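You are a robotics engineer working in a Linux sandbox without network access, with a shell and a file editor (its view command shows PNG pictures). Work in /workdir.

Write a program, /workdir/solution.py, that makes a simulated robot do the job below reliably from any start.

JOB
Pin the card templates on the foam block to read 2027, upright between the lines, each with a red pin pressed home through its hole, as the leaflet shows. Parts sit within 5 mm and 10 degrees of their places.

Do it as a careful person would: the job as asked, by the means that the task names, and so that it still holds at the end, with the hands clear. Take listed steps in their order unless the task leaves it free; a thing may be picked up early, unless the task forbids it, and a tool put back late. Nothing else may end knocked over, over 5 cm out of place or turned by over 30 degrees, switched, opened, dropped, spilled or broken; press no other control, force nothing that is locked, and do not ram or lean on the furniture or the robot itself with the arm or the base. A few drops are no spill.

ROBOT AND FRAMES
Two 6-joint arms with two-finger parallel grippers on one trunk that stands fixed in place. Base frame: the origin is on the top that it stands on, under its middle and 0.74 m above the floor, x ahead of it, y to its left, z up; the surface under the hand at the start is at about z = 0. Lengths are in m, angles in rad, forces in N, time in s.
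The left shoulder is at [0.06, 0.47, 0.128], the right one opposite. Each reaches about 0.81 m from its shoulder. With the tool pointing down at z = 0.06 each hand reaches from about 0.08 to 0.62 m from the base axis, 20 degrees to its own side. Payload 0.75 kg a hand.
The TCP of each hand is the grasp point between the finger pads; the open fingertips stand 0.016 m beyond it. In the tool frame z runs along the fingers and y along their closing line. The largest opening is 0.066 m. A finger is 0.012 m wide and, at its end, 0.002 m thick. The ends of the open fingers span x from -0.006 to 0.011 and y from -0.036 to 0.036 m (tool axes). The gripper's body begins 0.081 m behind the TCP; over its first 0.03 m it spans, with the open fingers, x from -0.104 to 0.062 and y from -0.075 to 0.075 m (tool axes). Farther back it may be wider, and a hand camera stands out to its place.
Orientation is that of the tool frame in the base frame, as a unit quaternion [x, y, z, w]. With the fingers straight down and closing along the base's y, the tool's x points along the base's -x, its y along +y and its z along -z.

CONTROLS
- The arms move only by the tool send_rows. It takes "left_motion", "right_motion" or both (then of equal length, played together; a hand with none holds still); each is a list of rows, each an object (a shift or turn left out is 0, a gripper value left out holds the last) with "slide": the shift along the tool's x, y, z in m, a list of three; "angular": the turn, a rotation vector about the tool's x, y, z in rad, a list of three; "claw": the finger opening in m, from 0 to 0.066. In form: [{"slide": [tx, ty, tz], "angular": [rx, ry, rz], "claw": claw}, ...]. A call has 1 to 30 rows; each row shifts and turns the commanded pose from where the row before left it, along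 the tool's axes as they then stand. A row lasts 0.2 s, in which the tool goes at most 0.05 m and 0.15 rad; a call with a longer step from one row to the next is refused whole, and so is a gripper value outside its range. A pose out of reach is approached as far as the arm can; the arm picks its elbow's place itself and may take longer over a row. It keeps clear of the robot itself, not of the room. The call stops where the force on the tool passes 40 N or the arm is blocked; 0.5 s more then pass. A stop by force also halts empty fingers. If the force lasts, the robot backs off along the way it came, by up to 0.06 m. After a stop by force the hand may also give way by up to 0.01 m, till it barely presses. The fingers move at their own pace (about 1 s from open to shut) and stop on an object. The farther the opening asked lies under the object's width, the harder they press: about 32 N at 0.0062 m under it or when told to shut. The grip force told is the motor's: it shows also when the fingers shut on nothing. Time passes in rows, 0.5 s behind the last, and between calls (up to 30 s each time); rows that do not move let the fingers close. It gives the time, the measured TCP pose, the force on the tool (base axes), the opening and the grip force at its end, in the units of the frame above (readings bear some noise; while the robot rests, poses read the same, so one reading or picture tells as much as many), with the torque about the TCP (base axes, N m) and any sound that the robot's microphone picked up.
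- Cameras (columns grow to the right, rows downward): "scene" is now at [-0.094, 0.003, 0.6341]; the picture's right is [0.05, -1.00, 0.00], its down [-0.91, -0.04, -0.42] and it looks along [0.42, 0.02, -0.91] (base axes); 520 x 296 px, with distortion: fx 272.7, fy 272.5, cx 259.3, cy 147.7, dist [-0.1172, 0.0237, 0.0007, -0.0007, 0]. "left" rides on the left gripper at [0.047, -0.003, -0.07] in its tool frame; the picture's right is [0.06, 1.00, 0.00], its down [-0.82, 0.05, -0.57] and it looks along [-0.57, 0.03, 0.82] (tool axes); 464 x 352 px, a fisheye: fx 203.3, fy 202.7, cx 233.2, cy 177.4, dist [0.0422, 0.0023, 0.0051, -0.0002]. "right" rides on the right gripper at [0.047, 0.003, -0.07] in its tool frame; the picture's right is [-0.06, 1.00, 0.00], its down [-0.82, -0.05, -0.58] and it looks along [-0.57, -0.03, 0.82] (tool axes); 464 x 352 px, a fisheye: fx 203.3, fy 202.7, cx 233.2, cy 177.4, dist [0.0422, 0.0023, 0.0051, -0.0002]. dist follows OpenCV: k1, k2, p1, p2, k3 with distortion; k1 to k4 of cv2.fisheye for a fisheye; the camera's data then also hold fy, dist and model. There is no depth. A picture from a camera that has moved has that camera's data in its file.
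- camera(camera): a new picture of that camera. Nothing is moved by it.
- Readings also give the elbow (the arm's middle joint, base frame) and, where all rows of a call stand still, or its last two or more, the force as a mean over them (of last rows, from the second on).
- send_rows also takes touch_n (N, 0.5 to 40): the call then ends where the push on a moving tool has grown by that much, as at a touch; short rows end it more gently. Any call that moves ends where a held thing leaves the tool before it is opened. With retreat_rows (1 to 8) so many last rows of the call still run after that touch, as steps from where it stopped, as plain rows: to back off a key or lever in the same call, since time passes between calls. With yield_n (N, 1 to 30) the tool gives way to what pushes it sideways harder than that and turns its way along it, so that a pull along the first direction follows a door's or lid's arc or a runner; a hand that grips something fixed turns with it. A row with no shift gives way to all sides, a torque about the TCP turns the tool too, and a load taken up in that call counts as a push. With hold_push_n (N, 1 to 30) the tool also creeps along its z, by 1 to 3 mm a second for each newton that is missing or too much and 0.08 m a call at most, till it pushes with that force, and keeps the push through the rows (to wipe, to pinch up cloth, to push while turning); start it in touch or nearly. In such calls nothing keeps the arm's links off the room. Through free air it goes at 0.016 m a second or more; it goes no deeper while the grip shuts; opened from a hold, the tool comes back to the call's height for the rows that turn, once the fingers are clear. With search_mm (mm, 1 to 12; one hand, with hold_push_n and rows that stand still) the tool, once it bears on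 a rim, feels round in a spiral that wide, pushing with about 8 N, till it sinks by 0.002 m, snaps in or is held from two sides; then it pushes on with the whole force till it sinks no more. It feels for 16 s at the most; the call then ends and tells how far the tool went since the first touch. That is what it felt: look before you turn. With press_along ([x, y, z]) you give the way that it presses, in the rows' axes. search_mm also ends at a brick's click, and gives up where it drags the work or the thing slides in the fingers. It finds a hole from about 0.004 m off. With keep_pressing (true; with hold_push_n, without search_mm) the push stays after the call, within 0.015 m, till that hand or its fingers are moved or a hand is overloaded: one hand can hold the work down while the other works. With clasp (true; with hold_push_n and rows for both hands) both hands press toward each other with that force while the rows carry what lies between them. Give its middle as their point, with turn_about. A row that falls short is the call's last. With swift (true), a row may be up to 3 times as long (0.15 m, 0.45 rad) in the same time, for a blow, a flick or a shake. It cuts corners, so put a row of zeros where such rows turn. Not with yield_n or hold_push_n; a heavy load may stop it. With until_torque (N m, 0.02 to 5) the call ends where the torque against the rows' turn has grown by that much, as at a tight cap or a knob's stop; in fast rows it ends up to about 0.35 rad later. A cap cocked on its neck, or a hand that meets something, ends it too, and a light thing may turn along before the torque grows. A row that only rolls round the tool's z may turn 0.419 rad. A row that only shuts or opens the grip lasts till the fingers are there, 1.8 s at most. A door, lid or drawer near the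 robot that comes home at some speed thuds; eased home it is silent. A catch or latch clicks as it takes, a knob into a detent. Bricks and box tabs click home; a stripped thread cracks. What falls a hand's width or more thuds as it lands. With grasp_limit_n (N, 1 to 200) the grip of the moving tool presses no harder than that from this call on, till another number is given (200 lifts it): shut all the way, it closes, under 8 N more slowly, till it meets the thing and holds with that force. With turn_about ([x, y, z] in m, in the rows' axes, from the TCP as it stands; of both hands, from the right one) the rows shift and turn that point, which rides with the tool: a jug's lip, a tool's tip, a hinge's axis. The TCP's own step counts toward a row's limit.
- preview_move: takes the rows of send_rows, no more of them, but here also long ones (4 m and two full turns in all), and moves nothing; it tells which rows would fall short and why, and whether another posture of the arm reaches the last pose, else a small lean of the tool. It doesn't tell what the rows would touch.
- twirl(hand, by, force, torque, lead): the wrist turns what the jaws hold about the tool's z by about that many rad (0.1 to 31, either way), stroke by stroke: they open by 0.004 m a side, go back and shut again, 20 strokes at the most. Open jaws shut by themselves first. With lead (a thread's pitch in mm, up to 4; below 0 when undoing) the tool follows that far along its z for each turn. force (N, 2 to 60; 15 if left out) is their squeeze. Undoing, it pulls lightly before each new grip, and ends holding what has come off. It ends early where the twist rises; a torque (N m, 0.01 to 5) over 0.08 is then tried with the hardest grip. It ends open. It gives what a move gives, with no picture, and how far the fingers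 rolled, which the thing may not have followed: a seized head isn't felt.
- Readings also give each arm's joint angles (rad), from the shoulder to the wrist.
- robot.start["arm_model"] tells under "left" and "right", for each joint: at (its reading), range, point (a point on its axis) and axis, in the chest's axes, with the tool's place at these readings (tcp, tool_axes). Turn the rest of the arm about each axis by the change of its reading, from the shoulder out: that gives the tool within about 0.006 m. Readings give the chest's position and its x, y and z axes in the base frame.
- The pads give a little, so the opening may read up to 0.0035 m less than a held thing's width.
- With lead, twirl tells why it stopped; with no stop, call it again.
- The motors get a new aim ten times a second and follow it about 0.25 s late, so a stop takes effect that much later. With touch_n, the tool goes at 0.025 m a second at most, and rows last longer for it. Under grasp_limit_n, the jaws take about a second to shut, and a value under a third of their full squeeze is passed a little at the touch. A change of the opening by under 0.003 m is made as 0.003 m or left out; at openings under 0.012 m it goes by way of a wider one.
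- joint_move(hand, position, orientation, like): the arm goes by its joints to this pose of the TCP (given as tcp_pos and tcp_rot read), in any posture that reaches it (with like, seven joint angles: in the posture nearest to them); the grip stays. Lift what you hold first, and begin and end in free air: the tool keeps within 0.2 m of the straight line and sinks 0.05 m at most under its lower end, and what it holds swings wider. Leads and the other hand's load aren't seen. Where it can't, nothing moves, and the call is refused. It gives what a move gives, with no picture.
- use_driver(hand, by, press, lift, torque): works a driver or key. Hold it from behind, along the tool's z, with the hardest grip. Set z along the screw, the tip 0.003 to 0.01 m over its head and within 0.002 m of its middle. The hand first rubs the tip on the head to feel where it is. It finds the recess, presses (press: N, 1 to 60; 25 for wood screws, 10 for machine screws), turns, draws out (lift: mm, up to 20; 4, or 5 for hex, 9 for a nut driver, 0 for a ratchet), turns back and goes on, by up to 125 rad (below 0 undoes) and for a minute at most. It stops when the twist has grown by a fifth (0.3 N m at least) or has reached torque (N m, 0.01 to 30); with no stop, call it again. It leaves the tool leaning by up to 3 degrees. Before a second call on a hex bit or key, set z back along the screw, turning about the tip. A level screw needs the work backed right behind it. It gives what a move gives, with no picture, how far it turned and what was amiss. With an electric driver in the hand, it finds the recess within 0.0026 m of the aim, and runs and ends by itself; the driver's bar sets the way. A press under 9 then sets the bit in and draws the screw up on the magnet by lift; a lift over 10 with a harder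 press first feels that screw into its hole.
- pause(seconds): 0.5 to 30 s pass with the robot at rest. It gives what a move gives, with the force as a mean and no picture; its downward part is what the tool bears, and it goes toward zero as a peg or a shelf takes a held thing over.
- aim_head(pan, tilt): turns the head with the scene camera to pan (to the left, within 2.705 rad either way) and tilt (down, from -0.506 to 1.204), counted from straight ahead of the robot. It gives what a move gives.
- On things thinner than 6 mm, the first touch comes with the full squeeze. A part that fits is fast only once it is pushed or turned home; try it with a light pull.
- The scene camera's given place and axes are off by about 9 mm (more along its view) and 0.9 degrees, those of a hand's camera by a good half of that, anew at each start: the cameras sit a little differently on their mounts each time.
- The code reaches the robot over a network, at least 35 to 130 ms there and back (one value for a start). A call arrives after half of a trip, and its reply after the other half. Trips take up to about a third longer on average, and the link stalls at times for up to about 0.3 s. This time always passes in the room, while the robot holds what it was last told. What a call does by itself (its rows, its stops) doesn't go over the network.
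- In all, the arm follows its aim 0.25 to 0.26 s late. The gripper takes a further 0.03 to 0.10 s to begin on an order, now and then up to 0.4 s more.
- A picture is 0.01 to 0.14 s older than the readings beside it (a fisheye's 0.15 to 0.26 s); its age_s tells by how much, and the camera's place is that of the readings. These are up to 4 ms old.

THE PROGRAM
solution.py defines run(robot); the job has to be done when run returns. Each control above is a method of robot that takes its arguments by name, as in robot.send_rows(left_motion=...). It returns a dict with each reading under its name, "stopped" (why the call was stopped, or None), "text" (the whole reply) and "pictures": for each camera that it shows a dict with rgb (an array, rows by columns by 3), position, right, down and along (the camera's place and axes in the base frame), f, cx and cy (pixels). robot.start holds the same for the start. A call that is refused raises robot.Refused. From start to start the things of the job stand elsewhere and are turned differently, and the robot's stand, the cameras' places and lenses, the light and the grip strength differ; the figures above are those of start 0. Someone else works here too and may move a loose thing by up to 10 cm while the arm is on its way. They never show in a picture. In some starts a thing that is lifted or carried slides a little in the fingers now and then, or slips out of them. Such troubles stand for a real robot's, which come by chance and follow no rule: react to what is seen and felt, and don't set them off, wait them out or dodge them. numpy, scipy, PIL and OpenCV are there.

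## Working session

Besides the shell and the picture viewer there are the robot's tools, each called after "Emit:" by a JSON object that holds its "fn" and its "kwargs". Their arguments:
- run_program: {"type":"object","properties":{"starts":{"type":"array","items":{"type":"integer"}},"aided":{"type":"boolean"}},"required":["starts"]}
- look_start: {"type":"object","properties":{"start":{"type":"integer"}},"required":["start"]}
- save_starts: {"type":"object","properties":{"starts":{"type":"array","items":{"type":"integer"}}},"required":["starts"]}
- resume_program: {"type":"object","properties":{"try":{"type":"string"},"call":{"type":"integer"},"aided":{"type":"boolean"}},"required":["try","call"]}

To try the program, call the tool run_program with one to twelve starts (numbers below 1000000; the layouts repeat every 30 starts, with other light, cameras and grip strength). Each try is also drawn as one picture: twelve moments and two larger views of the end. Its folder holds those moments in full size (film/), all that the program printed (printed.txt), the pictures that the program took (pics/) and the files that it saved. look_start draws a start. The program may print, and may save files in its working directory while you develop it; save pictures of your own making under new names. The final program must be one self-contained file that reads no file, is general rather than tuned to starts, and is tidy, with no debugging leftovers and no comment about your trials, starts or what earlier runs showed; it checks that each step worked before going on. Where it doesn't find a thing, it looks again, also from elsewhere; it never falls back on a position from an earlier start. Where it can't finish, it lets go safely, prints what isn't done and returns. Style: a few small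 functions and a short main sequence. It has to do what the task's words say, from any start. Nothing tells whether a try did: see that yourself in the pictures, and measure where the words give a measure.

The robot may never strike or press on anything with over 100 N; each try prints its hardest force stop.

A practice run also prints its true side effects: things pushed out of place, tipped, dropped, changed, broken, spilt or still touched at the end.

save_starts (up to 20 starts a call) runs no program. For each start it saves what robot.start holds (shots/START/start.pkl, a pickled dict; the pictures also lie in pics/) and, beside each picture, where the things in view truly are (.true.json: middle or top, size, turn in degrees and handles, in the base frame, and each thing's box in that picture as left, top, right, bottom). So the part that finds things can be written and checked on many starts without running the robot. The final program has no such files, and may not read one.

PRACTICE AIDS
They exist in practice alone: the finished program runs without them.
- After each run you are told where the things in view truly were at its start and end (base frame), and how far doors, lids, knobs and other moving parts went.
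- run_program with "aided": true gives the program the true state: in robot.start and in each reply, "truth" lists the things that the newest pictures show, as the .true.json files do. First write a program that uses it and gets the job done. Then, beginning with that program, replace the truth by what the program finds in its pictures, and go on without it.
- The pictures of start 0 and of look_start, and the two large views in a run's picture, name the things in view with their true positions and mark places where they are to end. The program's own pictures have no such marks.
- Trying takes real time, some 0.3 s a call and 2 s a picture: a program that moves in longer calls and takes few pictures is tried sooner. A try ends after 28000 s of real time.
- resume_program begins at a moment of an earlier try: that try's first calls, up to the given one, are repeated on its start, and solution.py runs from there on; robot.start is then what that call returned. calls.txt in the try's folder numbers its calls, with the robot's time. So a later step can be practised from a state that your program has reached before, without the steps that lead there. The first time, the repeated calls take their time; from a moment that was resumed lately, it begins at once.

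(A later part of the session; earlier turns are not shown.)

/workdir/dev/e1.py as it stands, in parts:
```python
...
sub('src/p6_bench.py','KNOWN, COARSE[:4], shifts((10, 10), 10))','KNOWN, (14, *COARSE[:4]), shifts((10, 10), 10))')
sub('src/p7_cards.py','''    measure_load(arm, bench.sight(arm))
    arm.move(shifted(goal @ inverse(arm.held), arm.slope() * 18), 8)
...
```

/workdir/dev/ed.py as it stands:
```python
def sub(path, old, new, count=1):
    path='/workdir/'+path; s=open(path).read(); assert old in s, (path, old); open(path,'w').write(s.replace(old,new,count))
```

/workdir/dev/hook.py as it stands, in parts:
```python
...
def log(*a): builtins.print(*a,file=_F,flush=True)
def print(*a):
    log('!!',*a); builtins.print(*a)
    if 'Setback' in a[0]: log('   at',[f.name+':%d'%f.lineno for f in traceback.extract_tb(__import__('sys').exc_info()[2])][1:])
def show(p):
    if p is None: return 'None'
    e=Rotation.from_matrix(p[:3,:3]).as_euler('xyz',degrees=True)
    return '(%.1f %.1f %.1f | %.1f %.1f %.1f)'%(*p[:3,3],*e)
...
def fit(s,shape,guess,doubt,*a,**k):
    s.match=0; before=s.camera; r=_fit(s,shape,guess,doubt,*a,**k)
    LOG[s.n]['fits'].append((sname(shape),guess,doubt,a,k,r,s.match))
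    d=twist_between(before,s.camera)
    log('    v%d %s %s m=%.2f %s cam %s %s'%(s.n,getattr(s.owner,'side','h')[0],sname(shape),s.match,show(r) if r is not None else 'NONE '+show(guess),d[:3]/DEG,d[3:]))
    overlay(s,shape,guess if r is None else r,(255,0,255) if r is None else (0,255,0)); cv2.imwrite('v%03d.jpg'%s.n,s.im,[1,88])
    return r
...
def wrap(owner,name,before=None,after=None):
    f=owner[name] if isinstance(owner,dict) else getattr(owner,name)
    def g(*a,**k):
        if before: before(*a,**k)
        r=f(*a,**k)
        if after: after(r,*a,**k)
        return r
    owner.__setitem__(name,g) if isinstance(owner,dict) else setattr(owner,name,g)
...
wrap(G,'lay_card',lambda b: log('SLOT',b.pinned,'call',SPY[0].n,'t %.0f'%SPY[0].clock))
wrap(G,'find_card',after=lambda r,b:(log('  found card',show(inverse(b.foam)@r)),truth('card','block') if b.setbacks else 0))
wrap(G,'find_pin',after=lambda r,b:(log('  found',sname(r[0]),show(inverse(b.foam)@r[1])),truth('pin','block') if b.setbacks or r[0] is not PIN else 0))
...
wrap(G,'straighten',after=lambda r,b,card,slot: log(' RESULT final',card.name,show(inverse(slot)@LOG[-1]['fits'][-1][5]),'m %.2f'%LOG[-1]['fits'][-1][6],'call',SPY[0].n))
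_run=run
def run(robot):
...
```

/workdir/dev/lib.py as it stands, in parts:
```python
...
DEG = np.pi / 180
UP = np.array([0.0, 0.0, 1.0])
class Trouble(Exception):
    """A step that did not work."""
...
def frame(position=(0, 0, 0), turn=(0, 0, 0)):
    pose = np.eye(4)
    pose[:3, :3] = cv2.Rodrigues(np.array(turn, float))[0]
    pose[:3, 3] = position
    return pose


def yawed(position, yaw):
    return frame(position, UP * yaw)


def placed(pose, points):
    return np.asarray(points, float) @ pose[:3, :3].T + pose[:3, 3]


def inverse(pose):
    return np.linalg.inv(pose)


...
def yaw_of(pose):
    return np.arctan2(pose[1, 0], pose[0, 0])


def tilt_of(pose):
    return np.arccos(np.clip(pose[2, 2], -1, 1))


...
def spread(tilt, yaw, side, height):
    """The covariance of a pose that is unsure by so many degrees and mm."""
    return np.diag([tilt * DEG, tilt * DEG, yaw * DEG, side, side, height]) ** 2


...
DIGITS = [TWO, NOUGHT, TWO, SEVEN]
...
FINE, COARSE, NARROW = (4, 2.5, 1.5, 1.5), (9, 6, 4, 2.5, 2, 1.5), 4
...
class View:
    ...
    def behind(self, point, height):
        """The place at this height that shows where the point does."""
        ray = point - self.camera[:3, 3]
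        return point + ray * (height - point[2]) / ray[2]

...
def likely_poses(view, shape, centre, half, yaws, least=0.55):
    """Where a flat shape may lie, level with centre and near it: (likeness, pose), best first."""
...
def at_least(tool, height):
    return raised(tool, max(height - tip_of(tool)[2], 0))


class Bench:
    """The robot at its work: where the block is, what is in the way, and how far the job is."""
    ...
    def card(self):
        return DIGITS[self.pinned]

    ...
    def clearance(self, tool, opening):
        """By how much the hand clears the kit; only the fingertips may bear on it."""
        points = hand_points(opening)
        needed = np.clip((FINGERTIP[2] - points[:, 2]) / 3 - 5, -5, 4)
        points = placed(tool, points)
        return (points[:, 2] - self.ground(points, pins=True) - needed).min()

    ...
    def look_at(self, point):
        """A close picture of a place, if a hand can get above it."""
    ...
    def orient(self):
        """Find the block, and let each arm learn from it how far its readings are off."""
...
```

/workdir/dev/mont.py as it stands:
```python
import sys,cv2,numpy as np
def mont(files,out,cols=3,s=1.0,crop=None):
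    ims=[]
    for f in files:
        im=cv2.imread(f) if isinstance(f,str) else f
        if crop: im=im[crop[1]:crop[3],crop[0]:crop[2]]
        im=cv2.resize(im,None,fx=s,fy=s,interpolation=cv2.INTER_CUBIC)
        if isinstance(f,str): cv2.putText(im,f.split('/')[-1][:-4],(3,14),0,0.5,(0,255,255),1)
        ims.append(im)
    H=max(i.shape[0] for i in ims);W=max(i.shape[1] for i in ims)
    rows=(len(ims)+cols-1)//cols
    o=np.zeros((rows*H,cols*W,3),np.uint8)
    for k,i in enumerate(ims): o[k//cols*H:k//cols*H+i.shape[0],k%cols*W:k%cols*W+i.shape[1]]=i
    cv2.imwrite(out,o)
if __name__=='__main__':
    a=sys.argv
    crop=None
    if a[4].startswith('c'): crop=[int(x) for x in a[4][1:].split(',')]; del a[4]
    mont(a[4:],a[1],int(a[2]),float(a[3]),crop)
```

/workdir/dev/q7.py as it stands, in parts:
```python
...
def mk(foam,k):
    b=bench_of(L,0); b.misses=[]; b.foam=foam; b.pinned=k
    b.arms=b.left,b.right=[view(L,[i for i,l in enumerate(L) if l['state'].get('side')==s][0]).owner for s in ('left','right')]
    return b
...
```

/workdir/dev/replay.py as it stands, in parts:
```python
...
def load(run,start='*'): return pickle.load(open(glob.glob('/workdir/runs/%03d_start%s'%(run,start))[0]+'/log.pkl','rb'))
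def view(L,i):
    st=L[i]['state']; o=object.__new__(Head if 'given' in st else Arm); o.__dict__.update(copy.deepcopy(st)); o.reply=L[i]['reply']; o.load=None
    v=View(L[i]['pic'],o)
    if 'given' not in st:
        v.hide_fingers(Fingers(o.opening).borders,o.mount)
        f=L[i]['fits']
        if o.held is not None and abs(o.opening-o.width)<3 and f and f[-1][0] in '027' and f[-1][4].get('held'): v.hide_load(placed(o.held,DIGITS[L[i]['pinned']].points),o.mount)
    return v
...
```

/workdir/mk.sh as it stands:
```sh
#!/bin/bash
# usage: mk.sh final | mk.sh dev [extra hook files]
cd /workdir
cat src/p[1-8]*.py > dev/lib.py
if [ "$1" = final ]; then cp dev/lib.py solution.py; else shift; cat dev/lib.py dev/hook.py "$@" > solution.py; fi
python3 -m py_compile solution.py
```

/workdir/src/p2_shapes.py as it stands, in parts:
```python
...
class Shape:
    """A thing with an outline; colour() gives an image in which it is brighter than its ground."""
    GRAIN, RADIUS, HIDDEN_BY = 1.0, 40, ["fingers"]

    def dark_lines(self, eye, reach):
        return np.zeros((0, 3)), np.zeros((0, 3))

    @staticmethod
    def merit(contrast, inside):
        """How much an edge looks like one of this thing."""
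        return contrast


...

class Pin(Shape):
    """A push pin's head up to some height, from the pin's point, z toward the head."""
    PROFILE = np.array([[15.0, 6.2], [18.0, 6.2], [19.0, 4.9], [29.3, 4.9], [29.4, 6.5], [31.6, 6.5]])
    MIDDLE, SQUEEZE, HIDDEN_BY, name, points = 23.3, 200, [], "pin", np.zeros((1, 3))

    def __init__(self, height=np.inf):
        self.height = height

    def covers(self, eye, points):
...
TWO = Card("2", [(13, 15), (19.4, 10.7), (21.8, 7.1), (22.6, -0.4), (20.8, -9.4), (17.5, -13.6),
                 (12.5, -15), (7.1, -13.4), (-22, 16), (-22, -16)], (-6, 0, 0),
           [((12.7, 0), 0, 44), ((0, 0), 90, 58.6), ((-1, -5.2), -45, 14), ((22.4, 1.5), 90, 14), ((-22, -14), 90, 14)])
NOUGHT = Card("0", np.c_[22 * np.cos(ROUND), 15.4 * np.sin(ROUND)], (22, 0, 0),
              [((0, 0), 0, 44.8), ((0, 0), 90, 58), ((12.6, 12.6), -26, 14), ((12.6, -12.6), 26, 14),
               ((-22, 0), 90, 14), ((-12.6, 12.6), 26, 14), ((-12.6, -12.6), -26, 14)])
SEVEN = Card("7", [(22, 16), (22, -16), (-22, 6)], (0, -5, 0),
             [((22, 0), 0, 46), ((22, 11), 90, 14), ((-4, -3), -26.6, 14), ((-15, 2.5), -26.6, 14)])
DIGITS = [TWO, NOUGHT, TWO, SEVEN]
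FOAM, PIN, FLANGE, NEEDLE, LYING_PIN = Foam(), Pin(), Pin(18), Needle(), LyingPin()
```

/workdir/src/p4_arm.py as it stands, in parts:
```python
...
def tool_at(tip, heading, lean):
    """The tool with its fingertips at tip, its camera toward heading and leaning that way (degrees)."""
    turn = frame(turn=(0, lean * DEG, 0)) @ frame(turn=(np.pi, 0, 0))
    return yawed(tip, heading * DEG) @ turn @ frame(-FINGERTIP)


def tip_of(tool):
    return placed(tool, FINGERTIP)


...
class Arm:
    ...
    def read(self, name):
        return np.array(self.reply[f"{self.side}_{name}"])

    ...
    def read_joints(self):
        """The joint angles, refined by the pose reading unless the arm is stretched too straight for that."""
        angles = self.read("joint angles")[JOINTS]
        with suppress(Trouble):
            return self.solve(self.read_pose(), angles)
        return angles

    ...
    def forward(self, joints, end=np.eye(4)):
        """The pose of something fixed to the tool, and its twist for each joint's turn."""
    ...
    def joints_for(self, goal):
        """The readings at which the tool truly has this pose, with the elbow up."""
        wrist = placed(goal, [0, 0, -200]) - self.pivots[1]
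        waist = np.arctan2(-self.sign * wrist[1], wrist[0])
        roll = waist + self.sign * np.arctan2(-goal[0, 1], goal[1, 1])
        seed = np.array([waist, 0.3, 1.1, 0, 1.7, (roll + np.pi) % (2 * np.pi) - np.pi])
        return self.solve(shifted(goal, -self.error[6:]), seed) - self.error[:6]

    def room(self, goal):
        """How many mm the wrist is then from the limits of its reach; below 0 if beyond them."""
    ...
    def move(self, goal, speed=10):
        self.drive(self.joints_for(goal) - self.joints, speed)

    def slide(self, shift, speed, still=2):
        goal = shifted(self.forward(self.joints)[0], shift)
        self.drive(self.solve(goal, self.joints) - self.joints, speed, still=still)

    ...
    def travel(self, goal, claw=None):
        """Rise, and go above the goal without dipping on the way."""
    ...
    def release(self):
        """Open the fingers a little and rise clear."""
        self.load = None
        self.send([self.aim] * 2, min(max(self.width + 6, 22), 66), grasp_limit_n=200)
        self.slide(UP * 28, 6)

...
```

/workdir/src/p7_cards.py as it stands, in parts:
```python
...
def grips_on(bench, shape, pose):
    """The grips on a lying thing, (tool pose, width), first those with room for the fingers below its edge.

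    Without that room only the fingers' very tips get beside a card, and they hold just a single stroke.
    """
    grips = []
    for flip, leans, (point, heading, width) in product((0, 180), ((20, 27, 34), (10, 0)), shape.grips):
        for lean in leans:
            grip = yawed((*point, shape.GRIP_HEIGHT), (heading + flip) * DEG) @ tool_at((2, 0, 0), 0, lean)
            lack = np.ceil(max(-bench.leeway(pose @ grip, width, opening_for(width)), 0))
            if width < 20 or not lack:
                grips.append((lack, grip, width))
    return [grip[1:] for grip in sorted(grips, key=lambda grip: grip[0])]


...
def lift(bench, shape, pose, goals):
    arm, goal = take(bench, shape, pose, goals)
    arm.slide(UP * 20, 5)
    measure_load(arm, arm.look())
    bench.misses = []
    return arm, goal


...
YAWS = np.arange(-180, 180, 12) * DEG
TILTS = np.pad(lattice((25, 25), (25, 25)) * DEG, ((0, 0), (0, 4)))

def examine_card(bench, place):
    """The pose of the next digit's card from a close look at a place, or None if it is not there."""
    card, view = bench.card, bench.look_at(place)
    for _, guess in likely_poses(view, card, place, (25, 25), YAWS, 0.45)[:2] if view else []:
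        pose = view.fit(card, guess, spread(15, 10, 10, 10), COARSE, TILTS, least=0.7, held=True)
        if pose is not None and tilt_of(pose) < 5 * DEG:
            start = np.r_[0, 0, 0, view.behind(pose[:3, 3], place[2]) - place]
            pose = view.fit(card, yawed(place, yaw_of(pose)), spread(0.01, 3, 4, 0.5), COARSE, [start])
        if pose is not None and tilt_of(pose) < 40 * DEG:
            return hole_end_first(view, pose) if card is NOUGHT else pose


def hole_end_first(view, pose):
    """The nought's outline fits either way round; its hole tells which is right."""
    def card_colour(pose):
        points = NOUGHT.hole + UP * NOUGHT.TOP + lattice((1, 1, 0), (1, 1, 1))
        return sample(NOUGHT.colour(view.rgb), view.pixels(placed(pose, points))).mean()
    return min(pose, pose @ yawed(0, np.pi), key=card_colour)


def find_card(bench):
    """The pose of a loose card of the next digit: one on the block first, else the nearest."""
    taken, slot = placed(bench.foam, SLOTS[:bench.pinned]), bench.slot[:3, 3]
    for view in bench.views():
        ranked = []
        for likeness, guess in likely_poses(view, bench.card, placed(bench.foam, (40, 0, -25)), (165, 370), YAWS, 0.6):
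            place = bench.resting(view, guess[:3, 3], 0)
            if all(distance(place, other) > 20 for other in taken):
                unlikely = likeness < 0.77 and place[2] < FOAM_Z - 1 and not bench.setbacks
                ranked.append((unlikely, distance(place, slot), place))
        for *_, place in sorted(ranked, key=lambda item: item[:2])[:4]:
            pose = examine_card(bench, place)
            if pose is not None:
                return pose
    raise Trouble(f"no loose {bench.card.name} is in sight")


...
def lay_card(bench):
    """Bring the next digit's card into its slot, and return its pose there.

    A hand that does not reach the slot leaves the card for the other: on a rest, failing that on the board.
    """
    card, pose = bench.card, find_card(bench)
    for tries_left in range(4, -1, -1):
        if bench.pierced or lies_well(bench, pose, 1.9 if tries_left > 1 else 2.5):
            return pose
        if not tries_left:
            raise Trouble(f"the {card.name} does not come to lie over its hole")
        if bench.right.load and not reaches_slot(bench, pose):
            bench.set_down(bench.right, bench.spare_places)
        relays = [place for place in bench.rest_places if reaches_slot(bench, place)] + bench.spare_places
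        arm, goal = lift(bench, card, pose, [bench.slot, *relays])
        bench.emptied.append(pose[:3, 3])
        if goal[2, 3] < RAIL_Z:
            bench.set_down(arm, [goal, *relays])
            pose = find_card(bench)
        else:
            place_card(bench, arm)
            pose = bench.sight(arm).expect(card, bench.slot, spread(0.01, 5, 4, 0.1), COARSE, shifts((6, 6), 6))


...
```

```bash
cd /workdir; grep -v "^    v" runs/039_start128/log.txt | sed -n '/SLOT 2/,$p' | cut -c1-160 | grep -v "   at\|two-view\|push" | head -48; for s in 124 127 132 133 134; do echo == $s; grep -v "^    v" runs/039_start$s/log.txt | sed -n '/SLOT 3/,/RESULT card.*True/p' | cut -c1-160 | tail -n +6; done; grep -v "^    v" runs/039_start133/log.txt | sed -n '/SLOT 3/,$p' | sed -n '/RESULT card.*True/,$p' | cut -c1-260
```

```text
SLOT 2 call 178 t 249
  found card (11.1 258.4 -35.0 | -0.0 -0.0 -0.2)
  pick left 2 w 44 h0 l19 call 186
  miss [-0.5 -0.3  0.5] F [ 0.7 -0.5  2.3]
  grip 42.9 8.2
  set_down left 2 (114.7 177.0 -35.0 | 0.0 0.0 -90.0) call 200
  #203 stopped in row 25 (left hand): the held thing left the tool; the commanded pose is now the measured one
!! Setback with 2 digits pinned: stopped in row 25 (left hand): the held thing left the tool; the commanded pose is now the measured one.
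SLOT 2 call 213 t 313
  found card (56.0 183.3 -40.4 | -2.2 9.5 -14.2)
  pick right 2 w 14 h-59 l33 call 219
  miss [0.1 0.9 2.2] F [0.6 1.1 2.1]
  grip 13.5 8.5
  place right h-46 l26 call 234
 RESULT card 2 [0.8 0.4] yaw -0.5 True
  found Pin (24.8 -214.9 -39.5 | 0.0 0.0 0.4)
  pick right Pin w 11.5 h-25 l29 call 255
  miss [ 0.3  0.6 -0.6] F [1.4 0.6 1.5]
  grip 11.1 26.8
 RESULT pin 2 [  0.3   0.5 -12.4] m 0.91
SLOT 3 call 295 t 429
  found card (112.5 255.8 -35.0 | -0.0 0.0 0.2)
  pick left 7 w 46 h0 l19 call 303
  miss [ 0.1 -0.4  0.1] F [ 1.1 -0.4  2.6]
  grip 45.3 8.2
  inhand shift (1.5 -0.7 0.8 | 1.6 0.2 -0.5) 45.3
  set_down left 7 (115.2 185.8 -35.0 | 0.0 0.0 -90.0) call 317
  found card (115.4 184.9 -35.0 | -0.0 0.0 -89.4)
  pick right 7 w 46 h-89 l20 call 335
  miss [ 0.5 -0.4  0.8] F [-0.9 -0.6  1.6]
  grip 45.3 7.3
  inhand shift (1.3 0.1 1.5 | 1.3 2.1 0.5) 45.3
  place right h-1 l18 call 350
 RESULT card 3 [0.2 0.8] yaw 0.1 True
  found Pin (23.7 -188.6 -39.4 | -0.0 0.0 0.4)
  pick right Pin w 11.5 h-25 l29 call 371
  miss [ 0.7 -0.2  0.7] F [-0.1 -0.6  1.4]
  grip 11.1 27.0
 RESULT pin 3 [  0.3   0.8 -12.3] m 0.85
 RESULT final 2 (0.6 -0.1 0.0 | 0.0 0.0 0.5) m 0.92 call 416
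 RESULT final 0 (0.7 -0.6 -0.0 | 0.0 -0.0 0.8) m 0.92 call 419
 RESULT final 2 (1.0 0.3 -0.0 | -0.0 -0.0 -0.9) m 0.99 call 423
 RESULT final 7 (0.2 0.8 -0.0 | -0.0 -0.0 0.5) m 0.90 call 426
!! All four digits are pinned upright.
END cpu 56 views 138 t 640
== 124
  set_down left 7 (115.2 185.8 -35.0 | 0.0 0.0 -90.0) call 289
  found card (115.2 185.2 -35.0 | 0.0 0.0 -90.2)
  pick right 7 w 46 h-90 l27 call 307
  miss [-0.7 -0.9 -2.9] F [ 3.  10.7 -0.4]
  grip 47.9 9.1
  inhand shift (1.5 -1.0 0.7 | 1.5 1.0 -0.7) 45.2
  place right h0 l26 call 323
 RESULT card 3 [-0.7  0.5] yaw 0.2 True
== 127
  set_down left 7 (115.2 185.8 -35.0 | 0.0 0.0 -90.0) call 287
  found card (117.6 185.1 -35.0 | -0.0 0.0 -89.9)
  pick right 7 w 46 h-90 l27 call 305
  miss [ 1.7 -0.1  0.3] F [1.2 4.2 1.7]
  grip 45.4 8.4
  inhand shift (-0.2 1.0 1.3 | 2.0 0.8 -0.0) 45.4
  place right h-1 l26 call 321
 RESULT card 3 [1.3 0.9] yaw 0.7 True
== 132
  set_down left 7 (115.2 185.8 -35.0 | 0.0 0.0 -90.0) call 285
  found card (115.7 184.2 -35.0 | 0.0 0.0 -89.1)
  pick right 7 w 46 h-89 l27 call 303
  miss [ 0.4  0.3 -0.1] F [1.1 4.3 0.9]
  grip 45.2 8.0
  inhand shift (1.7 0.1 1.5 | 0.8 1.4 -0.0) 45.2
  place right h0 l26 call 319
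  inhand shift (-0.1 -1.9 -0.2 | -0.1 -1.1 5.8) 45.0
 RESULT card 3 [-0.3  1. ] yaw 1.1 True
== 133
  set_down left 7 (115.2 185.8 -35.0 | 0.0 0.0 -90.0) call 305
  found card (113.5 182.0 -35.0 | 0.0 0.0 -89.9)
  pick right 7 w 46 h-89 l27 call 323
  miss [-0.2 -0.8 -3.5] F [ 1.7  4.3 -0.2]
  grip 48.1 8.3
  inhand shift (0.6 0.7 -1.6 | -2.4 0.1 2.2) 45.4
  place right h-2 l27 call 339
  inhand shift (1.4 -1.3 -0.6 | 3.6 -0.7 -1.7) 45.4
  inhand shift (-1.7 -0.1 -0.8 | -0.3 0.6 -0.3) 45.4
 RESULT card 3 [1.2 0.9] yaw -0.1 True
SLOT 3 call 410 t 586
  found card (0.7 -93.8 -0.6 | 0.0 0.0 0.1)
  found Pin (0.6 -99.6 -12.1 | 0.0 0.0 -0.1)
  pick right Pin w 11.5 h-25 l29 call 422
  miss [-0.8 -0.   0.4] F [0.  0.6 2. ]
  grip 11.1 33.2
  push h-24 l29 [  0.7  -0.9 -12.7] 3:[  0.4  -0.7 -13.5]5 6:-15.3/5 0:[  0.3  -0.5 -15.7]4 True
 RESULT pin 3 [  0.    0.8 -12.5] m 0.84
 RESULT final 2 (0.9 -0.8 -0.1 | 0.0 -0.0 0.7) m 0.96 call 447
 RESULT final 0 (0.3 -0.6 -0.1 | 0.0 -0.0 1.5) m 0.93 call 450
 RESULT final 2 (0.1 1.0 -0.1 | 0.0 0.0 0.8) m 0.90 call 453
 RESULT final 7 (1.0 0.8 -0.1 | -0.0 -0.0 0.2) m 0.90 call 457
!! All four digits are pinned upright.
END cpu 58 views 149 t 661
== 134
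  set_down left 7 (115.2 185.8 -35.0 | 0.0 0.0 -90.0) call 284
  found card (117.4 186.5 -35.0 | -0.0 0.0 -89.8)
  pick right 7 w 46 h-90 l34 call 306
  miss [-0.5  0.2  1.1] F [1. 1. 8.]
  grip 45.1 9.4
  place right h0 l34 call 322
 RESULT card 3 [1.1 0.6] yaw -0.1 True
 RESULT card 3 [1.2 0.9] yaw -0.1 True
  found Pin (24.3 -189.2 -39.5 | 0.0 0.0 0.1)
  pick right Pin w 11.5 h-25 l29 call 361
  miss [0.3 1.3 0.5] F [ 1.4 -0.6  2.5]
  grip 11.1 33.1
  two-view (-1.0 1.4 -1.3 | 0.6 -1.4 0.0) tip [-0.9  4.9 10.6] tilt 1.6 []
  two-view (-0.2 0.1 -0.2 | 0.1 -0.2 0.0) tip [-0.1  1.8  5.1] tilt 2.0 []
  two-view (0.1 0.1 -0.1 | 0.4 -1.4 0.0) tip [1.2 0.4 3. ] tilt 3.5 []
  push h-35 l29 [ 1.1  0.1 -0.2] 3:[ 0.4 -0.8 -2.3]3 6:-5.8/3 8:-9.2/7 10:-14.6/7* 0:[  0.7  -0.7 -15.1]7 True
!! Setback with 3 digits pinned: the pin is not home yet.
   at ['work:1333', 'g:1414', 'pin_card:1309']
SLOT 3 call 410 t 586
  found card (0.7 -93.8 -0.6 | 0.0 0.0 0.1)
  found Pin (0.6 -99.6 -12.1 | 0.0 0.0 -0.1)
  pick right Pin w 11.5 h-25 l29 call 422
  miss [-0.8 -0.   0.4] F [0.  0.6 2. ]
  grip 11.1 33.2
  push h-24 l29 [  0.7  -0.9 -12.7] 3:[  0.4  -0.7 -13.5]5 6:-15.3/5 0:[  0.3  -0.5 -15.7]4 True
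 RESULT pin 3 [  0.    0.8 -12.5] m 0.84
 RESULT final 2 (0.9 -0.8 -0.1 | 0.0 -0.0 0.7) m 0.96 call 447
 RESULT final 0 (0.3 -0.6 -0.1 | 0.0 -0.0 1.5) m 0.93 call 450
 RESULT final 2 (0.1 1.0 -0.1 | 0.0 0.0 0.8) m 0.90 call 453
 RESULT final 7 (1.0 0.8 -0.1 | -0.0 -0.0 0.2) m 0.90 call 457
!! All four digits are pinned upright.
END cpu 58 views 149 t 661
```

```bash
cd /workdir/runs/037_start1058 && sed -n '/SLOT 3 call 370/,/SLOT 3 call 466/p' log.txt | cut -c1-130 | head -40; ls pics | head -3; ls pics | wc -l
```

```text
SLOT 3 call 370 t 586
    v117 h Foam m=0.97 (140.3 -54.8 53.0 | -0.0 -0.0 0.4) cam [ 0.1  0.7 -0. ] [ 2.  -0.3  4.3]
    v118 r 7 m=0.63 NONE (255.4 -72.5 11.0 | 0.0 0.0 108.0) cam [0. 0. 0.] [0. 0. 0.]
    v118 r 7 m=0.53 NONE (237.4 -51.5 11.0 | 0.0 0.0 36.0) cam [0. 0. 0.] [0. 0. 0.]
    v119 h Foam m=0.97 (140.3 -54.8 53.0 | -0.0 -0.0 0.4) cam [-0.3  0.8  0. ] [ 3.2 -3.3  4.1]
    v120 r 7 m=0.64 NONE (254.9 -72.1 11.0 | 0.0 0.0 108.0) cam [0. 0. 0.] [0. 0. 0.]
    v120 r 7 m=0.54 NONE (237.9 -51.1 11.0 | 0.0 0.0 36.0) cam [0. 0. 0.] [0. 0. 0.]
    v121 l Foam m=1.00 (140.3 -54.8 53.0 | -0.0 -0.0 0.4) cam [ 0.3 -0.5 -0.6] [-1.  -0.2  2.1]
    v121 l Foam m=1.00 (140.3 -54.8 53.0 | -0.0 -0.0 0.4) cam [ 0.1 -0.2 -0. ] [-0.3 -0.1  0.3]
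    v121 l 7 m=0.39 NONE (123.9 50.2 53.0 | 0.0 0.0 -72.0) cam [0. 0. 0.] [0. 0. 0.]
    v122 l 7 m=0.00 NONE (267.2 72.9 11.0 | 0.0 0.0 -24.0) cam [0. 0. 0.] [0. 0. 0.]
    v123 h Foam m=0.96 (140.3 -54.8 53.0 | -0.0 -0.0 0.4) cam [ 0.4  0.3 -0. ] [1.5 1.  5.4]
    v124 r Foam m=1.00 (140.3 -54.8 53.0 | -0.0 -0.0 0.4) cam [-0.2  0.2  0.2] [ 0.8  0.1 -0.1]
    v124 r Foam m=1.00 (140.3 -54.8 53.0 | -0.0 -0.0 0.4) cam [ 0.   0.1 -0. ] [ 0.3 -0.1 -0.2]
    v124 r 7 m=0.54 NONE (140.2 -188.8 53.0 | 0.0 0.0 24.0) cam [0. 0. 0.] [0. 0. 0.]
    v124 r 7 m=0.66 NONE (163.2 -188.8 53.0 | 0.0 0.0 24.0) cam [0. 0. 0.] [0. 0. 0.]
    v125 r 7 m=0.64 NONE (255.9 -72.8 11.0 | 0.0 0.0 108.0) cam [0. 0. 0.] [0. 0. 0.]
    v125 r 7 m=0.53 NONE (237.9 -51.8 11.0 | 0.0 0.0 36.0) cam [0. 0. 0.] [0. 0. 0.]
    v128 l 7 m=0.47 NONE (142.3 79.5 28.0 | 0.0 0.0 -156.0) cam [0. 0. 0.] [0. 0. 0.]
    v128 l 7 m=0.50 NONE (118.3 87.5 28.0 | 0.0 0.0 24.0) cam [0. 0. 0.] [0. 0. 0.]
    v129 l Foam m=1.00 (140.3 -54.8 53.0 | -0.0 -0.0 0.4) cam [ 0.1 -0.2  0.1] [-0.4 -1.1  0.8]
    v129 l Foam m=1.00 (140.3 -54.8 53.0 | -0.0 -0.0 0.4) cam [ 0.1  0.  -0.1] [ 0.2 -0.5  0.1]
    v132 r 7 m=0.64 NONE (255.7 -73.1 11.0 | 0.0 0.0 108.0) cam [0. 0. 0.] [0. 0. 0.]
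    v132 r 7 m=0.53 NONE (237.7 -52.1 11.0 | 0.0 0.0 36.0) cam [0. 0. 0.] [0. 0. 0.]
    v133 l 7 m=0.46 NONE (187.3 0.5 28.0 | 0.0 0.0 120.0) cam [0. 0. 0.] [0. 0. 0.]
    v135 r 7 m=0.73 (173.6 -189.2 35.7 | -57.0 15.8 15.3) cam [0. 0. 0.] [0. 0. 0.]
    v135 r 7 m=0.46 NONE (189.3 -167.5 28.0 | 0.0 0.0 108.0) cam [0. 0. 0.] [0. 0. 0.]
    v136 r 7 m=0.64 NONE (255.2 -72.9 11.0 | 0.0 0.0 108.0) cam [0. 0. 0.] [0. 0. 0.]
    v136 r 7 m=0.53 NONE (238.2 -51.9 11.0 | 0.0 0.0 36.0) cam [0. 0. 0.] [0. 0. 0.]
    v138 r 7 m=0.63 NONE (171.3 -187.5 28.0 | 0.0 0.0 24.0) cam [0. 0. 0.] [0. 0. 0.]
    v138 r 7 m=0.39 NONE (187.3 -170.5 28.0 | 0.0 0.0 108.0) cam [0. 0. 0.] [0. 0. 0.]
    v139 r 7 m=0.64 NONE (255.8 -73.1 11.0 | 0.0 0.0 108.0) cam [0. 0. 0.] [0. 0. 0.]
    v139 r 7 m=0.53 NONE (238.8 -52.1 11.0 | 0.0 0.0 36.0) cam [0. 0. 0.] [0. 0. 0.]
!! Setback with 3 digits pinned: no loose 7 is in sight.
   at ['work:1289', 'g:1370', 'lay_card:1040', 'g:1370', 'find_card:1008']
    v140 h Foam m=0.96 (141.7 -56.6 53.0 | 0.0 -0.0 0.4) cam [-0.3  0.4  0. ] [1.  1.3 3.8]
    v141 r Foam m=0.99 (141.7 -56.6 53.0 | 0.0 -0.0 0.4) cam [ 2.3 -1.3  1.6] [ 5.7  3.3 -1.1]
    v142 l Foam m=1.00 (141.7 -56.6 53.0 | 0.0 -0.0 0.4) cam [0.4 2.4 3.4] [11.  -3.7 -5.7]
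SLOT 3 call 466 t 758
000_left.json
000_left.png
000_right.json
592
```

```bash
cd /workdir/runs/037_start1058 && python3 ../../dev/mont.py /workdir/v/a.png 2 0.7 v118.jpg v135.jpg v117.jpg v124.jpg; cd ../../dev; python3 - <<'E'
from replay import *
L=load(37,1058); v=view(L,118); a=v.owner
print(a.limits/DEG, a.axes.round(2), a.pivots)
E
```

```text
[[-175.  175.]
 [-104.   70.]
 [   2.  178.]
 [-175.  175.]
 [-105.  126.]
 [-175.  175.]] [[ 0.    0.    1.  ]
 [-0.44  0.9   0.  ]
 [-0.44  0.9   0.  ]
 [ 0.87  0.43  0.23]
 [-0.44  0.9   0.  ]
 [-0.02 -0.01 -1.  ]] [[  59.9 -469.9   79.9]
 [  59.9 -469.9  127.9]
 [  97.8 -451.4  430.9]
 [ 272.6 -366.1  477.4]
 [ 360.  -323.4  500.7]
 [ 358.1 -324.1  396. ]]
```

View /workdir/v/a.png

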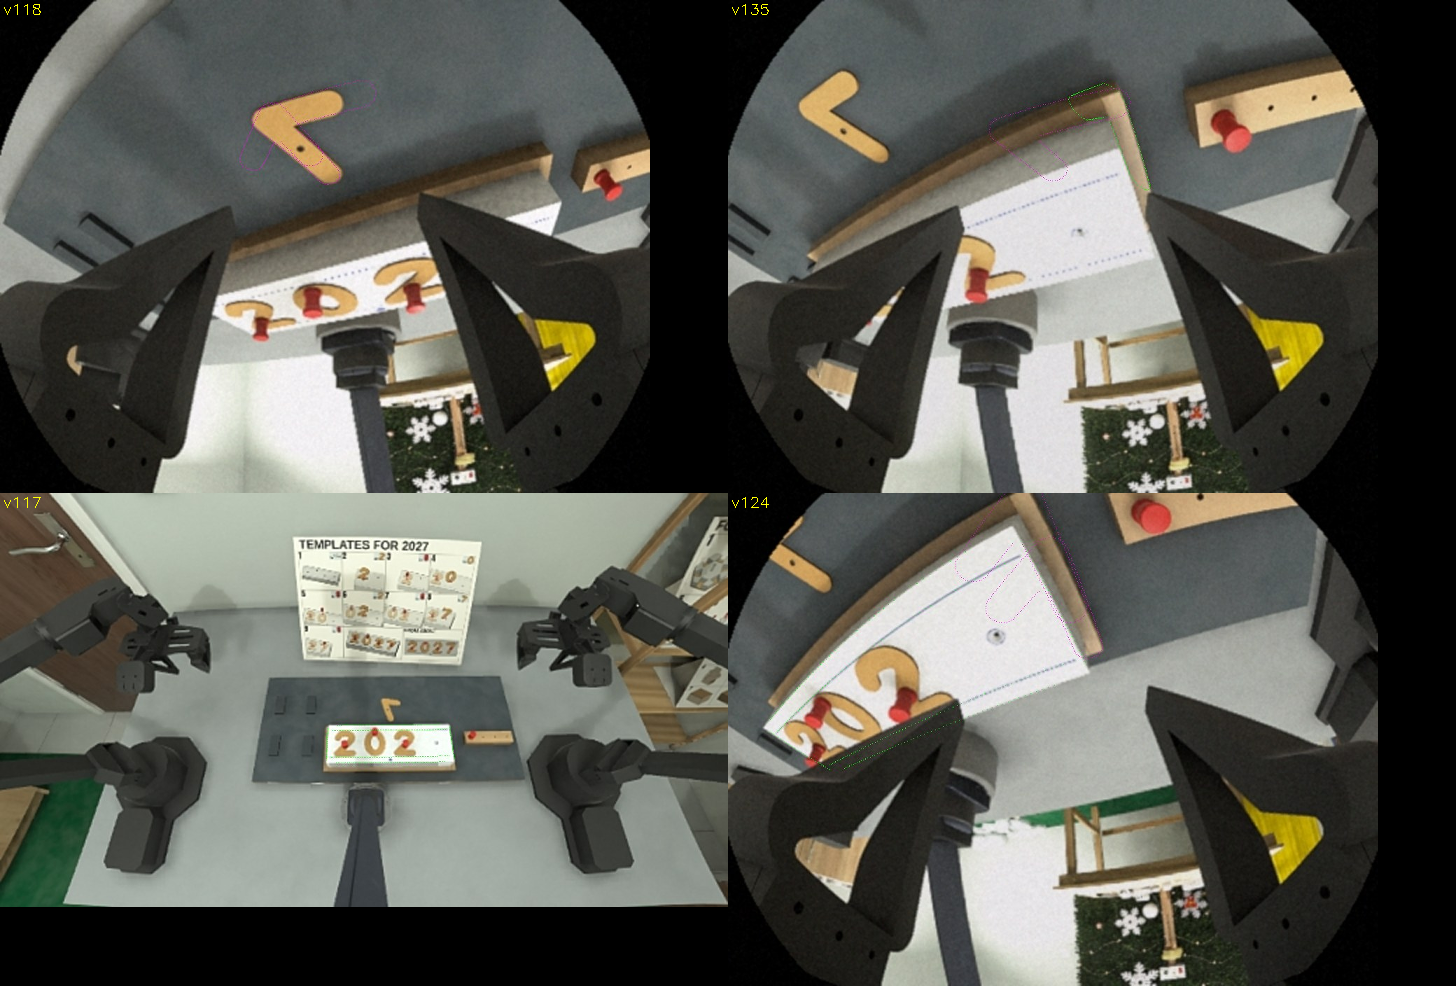

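```bash
cd /workdir && cp -r src old/c13 && python3 - <<'E'
import sys; sys.path.insert(0,'dev')
from ed import sub
sub('src/p2_shapes.py','''    GRAIN, RADIUS, HIDDEN_BY = 1.0, 40, ["fingers"]
''','''    GRAIN, RADIUS, HIDDEN_BY, LEANS = 1.0, 40, ["fingers"], [(20, 27, 34), (10, 0)]
''')
sub('src/p2_shapes.py','''class Pin(Shape):''','''class Back(Card):
    """A digit that lies face down. It is best taken by the end of a stroke, the hand leaning far over that end."""
    LEANS = [(34, 27, 20)]

    def __init__(self, card, grips):
        super().__init__(f"overturned {card.name}", card.path * [1, -1], card.hole * [1, -1, 1], grips)


class Pin(Shape):''')
sub('src/p2_shapes.py','''DIGITS = [TWO, NOUGHT, TWO, SEVEN]
''','''DIGITS = [TWO, NOUGHT, TWO, SEVEN]
BACKS = {TWO: [Back(TWO, [((-22, 14), 90, 14), ((22.4, -1.5), 90, 14), ((-1, 5.2), 45, 14)])],
         SEVEN: [Back(SEVEN, [((22, -11), -90, 14), ((-15, -2.5), 206.6, 14)])], NOUGHT: []}
''')
sub('src/p7_cards.py','product((0, 180), ((20, 27, 34), (10, 0)), shape.grips)','product((0, 180), shape.LEANS, shape.grips)')
s=open('src/p7_cards.py').read()
a=s.index('def examine_card'); b=s.index('def hole_end_first')
s=s[:a]+'''def examine_card(bench, place):
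    """The face that the next digit's card shows at a place and its pose, or None if a close look finds none."""
    view, fits = bench.look_at(place), []
    for face in [bench.card, *BACKS[bench.card]] if view else []:
        for _, guess in likely_poses(view, face, place, (25, 25), YAWS, 0.45)[:2]:
            pose = view.fit(face, guess, spread(15, 10, 10, 10), COARSE, TILTS, least=0.7, held=True)
            if pose is not None and tilt_of(pose) < 40 * DEG:
                fits.append((view.match, face, pose))
    if not fits:
        return None
    _, face, pose = max(fits, key=lambda fit: fit[0])
    if tilt_of(pose) < 5 * DEG:
        start = np.r_[0, 0, 0, view.behind(pose[:3, 3], place[2]) - place]
        flat = view.fit(face, yawed(place, yaw_of(pose)), spread(0.01, 3, 4, 0.5), COARSE, [start])
        pose = pose if flat is None else flat
    return face, hole_end_first(view, pose) if face is NOUGHT else pose


'''+s[b:]
open('src/p7_cards.py','w').write(s)
sub('src/p7_cards.py','''    """The pose of a loose card of the next digit: one on the block first, else the nearest."""''','''    """The face and pose of a loose card of the next digit: one on the block first, else the nearest."""''')
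sub('src/p7_cards.py','''            pose = examine_card(bench, place)
            if pose is not None:
                return pose
    raise Trouble(f"no loose {bench.card.name} is in sight")
''','''            found = examine_card(bench, place)
            if found:
                return found
    raise Trouble(f"no loose {bench.card.name} is in sight")


def turn_over(bench, back, pose):
    """Bring a face-down card past the upright, and let it tip onto the free part of the board."""
    arm, _ = lift(bench, back, pose, [pose])
    spot = placed(bench.foam, (125, 30 * arm.sign, 0))
    heading = np.arctan2(*(spot - arm.pivots[1])[1::-1]) / DEG
    above = at_least(tool_at(spot, heading, -20), 200)
    arm.travel(above)
    arm.swing(at_least(tool_at(spot, heading, -86), 180))
    try:
        arm.slide(UP * -50, 10)
        arm.release()
    finally:
        arm.swing(above)


def find_card_face_up(bench):
    for _ in range(4):
        face, pose = find_card(bench)
        if face is bench.card:
            return pose
        turn_over(bench, face, pose)
    raise Trouble(f"the {bench.card.name} stays face down")
''')
sub('src/p7_cards.py','card, pose = bench.card, find_card(bench)','card, pose = bench.card, find_card_face_up(bench)')
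sub('src/p7_cards.py','            pose = find_card(bench)','            pose = find_card_face_up(bench)')
sub('src/p4_arm.py','''    def slide(self, shift''','''    def swing(self, goal):
        """Go by the joints, in free air, to a pose for which the wrist bends the other way."""
        joints = self.joints_for(goal)
        pose = self.forward(joints)[0]
        self.reply = self.robot.joint_move(hand=self.side, position=(pose[:3, 3] / 1000).tolist(),
                                           orientation=Rotation.from_matrix(pose[:3, :3]).as_quat().tolist(),
                                           like=np.insert(joints, 2, 0).tolist())
        self.joints = self.aim = self.read_joints()
        self.heading = np.zeros(6)

    def slide(self, shift''')
sub('dev/hook.py','''(log('  found card',show(inverse(b.foam)@r))''','''(log('  found card',r[0].name,show(inverse(b.foam)@r[1]))''')
sub('dev/hook.py','''_run=run''','''wrap(Arm,'swing',after=lambda r,s,goal: log('  swing',s.side,s.joints/DEG,'want',s.joints_for(goal)/DEG,tip_of(s.pose),'op %.1f'%s.opening,s.reply['stopped']))
_run=run''')
E
./mk.sh dev && cd dev && python3 - <<'E'
from q7 import *
for c in [(131,0),(131,50),(131,-50),(181,0),(231,-100),(231,50),(231,100)]:
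    foam=frame((*c,53)); b=mk(foam,3)
    for arm in b.arms:
        spot = placed(b.foam, (125, 30 * arm.sign, 0))
        heading = np.arctan2(*(spot - arm.pivots[1])[1::-1]) / DEG
        out=[]
        for lean,z in ((-20,200),(-86,180),(-86,130)):
            t=at_least(tool_at(spot, heading, lean), z)
            try: out.append('%s r%d c%d'%((arm.joints_for(t)/DEG).round(),arm.room(t),b.clearance(t,20)))
            except Trouble: out.append('X')
        print(c,arm.side[0],int(heading),*out)
E
```

```text
(131, 0) l -66 [  66.    8.   85.    0.   67. -180.] r-17 c191 [  66.    4.  138.   -0.  -48. -180.] r-17 c19 [  66.   14.  139.   -0.  -59. -180.] r-17 c-30
(131, 0) r 66 [  66.    8.   85.   -0.   67. -180.] r-17 c191 [  66.    4.  138.    0.  -48. -180.] r-17 c19 [  66.   14.  139.    0.  -59. -180.] r-17 c-30
(131, 50) l -63 [  63.   -1.   96.    0.   64. -180.] r-17 c191 [  63.   -3.  147.   -0.  -51. -180.] r-17 c19 [  63.    9.  149.   -0.  -64. -180.] r-17 c-30
(131, 50) r 68 [  68.   17.   72.   -0.   71. -180.] r-17 c191 [  68.   11.  128.    0.  -45. -180.] r-17 c19 [  68.   19.  129.    0.  -55. -180.] r-17 c-30
(131, -50) l -68 [  68.   17.   72.    0.   71. -180.] r-17 c191 [  68.   11.  128.   -0.  -45. -180.] r-17 c19 [  68.   19.  129.   -0.  -55. -180.] r-17 c-30
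(131, -50) r 63 [  63.   -1.   96.   -0.   64. -180.] r-17 c191 [  63.   -3.  147.    0.  -51. -180.] r-17 c19 [  63.    9.  149.    0.  -64. -180.] r-17 c-30
(181, 0) l -60 [  61.   12.   79.    0.   68. -180.] r-17 c183 [  61.    7.  133.   -0.  -47. -180.] r-17 c19 [  61.   17.  134.   -0.  -57. -180.] r-17 c-30
(181, 0) r 60 [  61.   12.   79.   -0.   68. -180.] r-17 c191 [  61.    7.  133.    0.  -47. -180.] r-17 c19 [  61.   17.  135.    0.  -57. -180.] r-17 c-30
(231, -100) l -61 [  61.   43.   29.    0.   88. -180.] r-17 c183 [  61.   23.  108.   -0.  -37. -180.] r-17 c19 [  61.   30.  109.   -0.  -44. -180.] r-17 c-30
(231, -100) r 48 [  49.    2.   93.   -0.   65. -180.] r-17 c191 [  49.   -0.  144.    0.  -50. -180.] r-17 c19 [  49.   11.  146.    0.  -63. -180.] r-17 c-30
(231, 50) l -52 [  53.    9.   83.    0.   67. -180.] r-17 c191 [  53.    5.  136.   -0.  -48. -180.] r-17 c19 [  53.   15.  138.   -0.  -59. -180.] r-17 c-30
(231, 50) r 58 [  59.   28.   56.   -0.   76. -180.] r-17 c191 [  59.   17.  118.    0.  -41. -180.] r-17 c19 [  59.   24.  119.    0.  -50. -180.] r-17 c-30
(231, 100) l -48 [  49.    2.   93.    0.   65. -180.] r-17 c177 [  49.   -0.  144.   -0.  -50. -180.] r-17 c19 [  49.   11.  146.   -0.  -63. -180.] r-17 c-30
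(231, 100) r 61 [  61.   43.   29.   -0.   88. -180.] r-17 c191 [  61.   23.  108.    0.  -37. -180.] r-17 c19 [  61.   29.  109.    0.  -44. -180.] r-17 c-30
```

```bash
cd /workdir/dev && python3 - <<'E'
from q7 import *
for c in [(131,0),(131,50),(131,-50),(181,0),(231,-100),(231,50),(231,100)]:
    foam=frame((*c,53)); b=mk(foam,3)
    for arm in b.arms:
        out=[]
        for h in (90,100):
          for lean,z in ((-20,180),(-80,180),(-80,115)):
            t=foam@tool_at((130,0,z-53), -h*arm.sign, lean)
            try: out.append('%s r%d c%d'%((arm.joints_for(t)/DEG).round().astype(int),arm.room(t),b.clearance(t,20)))
            except Trouble: out.append('X')
        print(c,arm.side[0],*out[:3]); print('      ',*out[3:])
E
```

```text
(131, 0) l [ 63  15  79  10  68 150] r85 c171 [ 52   9 124 124  47  38] r139 c72 [ 52  19 126 132  55  25] r139 c7
       [ 61  17  76  13  71 138] r88 c129 [ 47  13 118 109  56  46] r178 c-16 [ 47  23 120 115  60  34] r165 c-81
(131, 0) r [ 63  15  79  10  68 150] r86 c171 [ 52   9 124 124  47  38] r139 c72 [ 52  19 126 132  55  25] r139 c7
       [ 61  17  76  13  71 138] r88 c129 [ 47  13 118 109  56  46] r178 c-16 [ 47  22 120 115  60  34] r165 c-81
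(131, 50) l [ 59   7  90  11  66 146] r100 c171 [ 46   4 132 119  52  38] r154 c72 [ 46  15 134 127  60  24] r151 c7
       [ 58   9  88  14  69 134] r125 c129 [ 41   8 126 105  61  45] r181 c-16 [ 41  18 128 111  65  31] r174 c-81
(131, 50) r [ 65  25  64   9  73 154] r56 c171 [ 57  15 115 126  42  39] r126 c72 [ 57  24 117 135  49  27] r126 c7
       [ 64  27  61  12  76 143] r49 c129 [ 52  19 109 110  51  49] r164 c-16 [ 52  27 111 118  55  37] r149 c-81
(131, -50) l [ 65  25  64   9  73 154] r56 c171 [ 57  15 115 126  42  39] r126 c72 [ 57  24 117 135  49  27] r126 c7
       [ 64  27  61  12  76 143] r49 c129 [ 52  19 109 110  51  49] r164 c-16 [ 52  27 111 118  55  37] r149 c-81
(131, -50) r [ 59   7  90  11  66 146] r100 c171 [ 46   4 132 119  52  38] r154 c72 [ 46  15 135 127  60  24] r151 c7
       [ 58   9  88  14  69 134] r125 c129 [ 41   8 126 105  61  45] r181 c-16 [ 41  18 128 111  65  31] r173 c-81
(181, 0) l [ 57  21  71  11  72 145] r73 c171 [ 46  14 117 115  50  44] r193 c72 [ 46  23 119 123  55  32] r163 c7
       [ 56  23  68  14  76 134] r65 c129 [ 42  18 110 103  59  51] r180 c-16 [ 42  27 112 108  62  40] r150 c-81
(181, 0) r [ 57  21  71  11  72 145] r73 c171 [ 46  14 117 115  50  44] r193 c72 [ 46  23 119 123  55  32] r163 c7
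       [ 56  23  68  14  75 134] r65 c129 [ 42  18 110 103  59  51] r180 c-16 [ 42  27 112 108  62  40] r150 c-81
(231, -100) l X [ 50  31  89 109  42  57] r127 c72 [ 50  38  91 117  46  45] r113 c7
       X [47 35 80 97 53 65] r100 c-16 [ 47  42  82 103  54  55] r98 c-81
(231, -100) r [ 44  11  84  15  71 130] r113 c171 [ 27  11 121 101  63  47] r198 c72 [ 27  21 123 107  66  35] r171 c7
       [ 43  14  81  17  75 119] r103 c129 [ 25  16 113  92  72  52] r187 c-16 [ 25  25 115  95  73  40] r156 c-81
(231, 50) l [ 48  19  74  14  73 136] r82 c171 [ 34  15 115 106  58  48] r191 c72 [ 34  24 117 112  61  36] r160 c7
       [ 47  21  70  16  77 125] r72 c129 [ 32  20 107  95  67  54] r174 c-16 [ 32  28 109  99  68  43] r145 c-81
(231, 50) r [ 56  39  39  11  85 146] r12 c171 [ 45  25  99 110  47  53] r158 c72 [ 45  32 101 117  51  41] r131 c7
       [ 54  44  32  14  90 136] r3 c129 [42 29 91 98 57 60] r135 c-16 [ 42  36  93 104  59  50] r117 c-81
(231, 100) l [ 44  11  84  15  71 130] r113 c171 [ 27  11 121 101  63  47] r198 c72 [ 27  21 123 107  66  35] r171 c7
       [ 43  14  81  17  75 119] r103 c129 [ 25  16 113  92  72  52] r187 c-16 [ 25  25 115  95  73  40] r156 c-81
(231, 100) r X [ 50  31  89 109  42  57] r127 c72 [ 50  38  91 117  46  45] r113 c7
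       X [47 35 80 97 53 65] r100 c-16 [ 47  42  82 103  54  55] r98 c-81
```

```bash
cd /workdir && python3 - <<'E'
import sys; sys.path.insert(0,'dev')
from ed import sub
s=open('src/p4_arm.py').read()
a=s.index('    def swing'); b=s.index('    def slide(self')
open('src/p4_arm.py','w').write(s[:a]+s[b:])
s=open('src/p7_cards.py').read()
a=s.index('def turn_over'); b=s.index('def find_card_face_up')
s=s[:a]+'''def turn_over(bench, back, pose):
    """Bring a face-down card past the upright, and let it tip onto the free part of the board."""
    arm, _ = lift(bench, back, pose, [pose])
    *way_in, last = [bench.foam @ tool_at((130, 15 * arm.sign, height), -90 * arm.sign, lean)
                     for lean, height in ((-35, 100), (-58, 110), (-82, 110), (-82, 68))]
    arm.travel(way_in[0])
    try:
        for tool in *way_in[1:], last:
            arm.move(tool, 20)
        arm.release()
    finally:
        for tool in way_in[::-1]:
            arm.move(tool, 30)


'''+s[b:]
open('src/p7_cards.py','w').write(s)
sub('dev/hook.py','''wrap(Arm,'swing',after=lambda r,s,goal: log('  swing',s.side,s.joints/DEG,'want',s.joints_for(goal)/DEG,tip_of(s.pose),'op %.1f'%s.opening,s.reply['stopped']))''',
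'''wrap(G,'turn_over',lambda b,back,pose: log('  TURN OVER'),lambda r,*a: log('  turned, call',SPY[0].n))''')
open('dev/flip.py','w').write('''

# ---- dev: turn cards over and over
def work(bench):
    bench.orient()
    for k in (3,0):
        bench.pinned=0
        Bench.card=DIGITS[k]
        for i in range(5):
            face,pose=find_card(bench)
            if face is bench.card:
                face=copy.copy(face); face.LEANS=Back.LEANS; face.grips=[((x,-y),-h,w) for (x,y),h,w in BACKS[bench.card][0].grips]
            turn_over(bench,face,pose)
        face,pose=find_card(bench)
PATIENCE=4
''')
E
./mk.sh dev dev/flip.py && cd dev && python3 - <<'E'
from q7 import *
for c in [(131,0),(131,50),(231,-100),(231,50),(231,100)]:
    foam=frame((*c,53)); b=mk(foam,3)
    for arm in b.arms:
        P=[b.foam @ tool_at((130, 15 * arm.sign, height), -90 * arm.sign, lean) for lean, height in ((-35, 100), (-58, 110), (-82, 110), (-82, 68))]
        print(c,arm.side[0],*['r%d c%d'%(arm.room(t),b.clearance(t,20)) for t in P])
E
```

```text
(131, 0) l r121 c141 r136 c105 r144 c51 r144 c9
(131, 0) r r121 c141 r136 c105 r144 c51 r144 c9
(131, 50) l r134 c141 r151 c105 r147 c51 r143 c9
(131, 50) r r109 c141 r123 c105 r130 c51 r130 c9
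(231, -100) l r44 c141 r104 c105 r135 c51 r118 c9
(231, -100) r r176 c141 r218 c105 r189 c51 r173 c9
(231, 50) l r147 c141 r202 c105 r184 c51 r163 c9
(231, 50) r r81 c141 r140 c105 r154 c51 r136 c9
(231, 100) l r176 c141 r218 c105 r189 c51 r173 c9
(231, 100) r r44 c141 r104 c105 r135 c51 r118 c9
```

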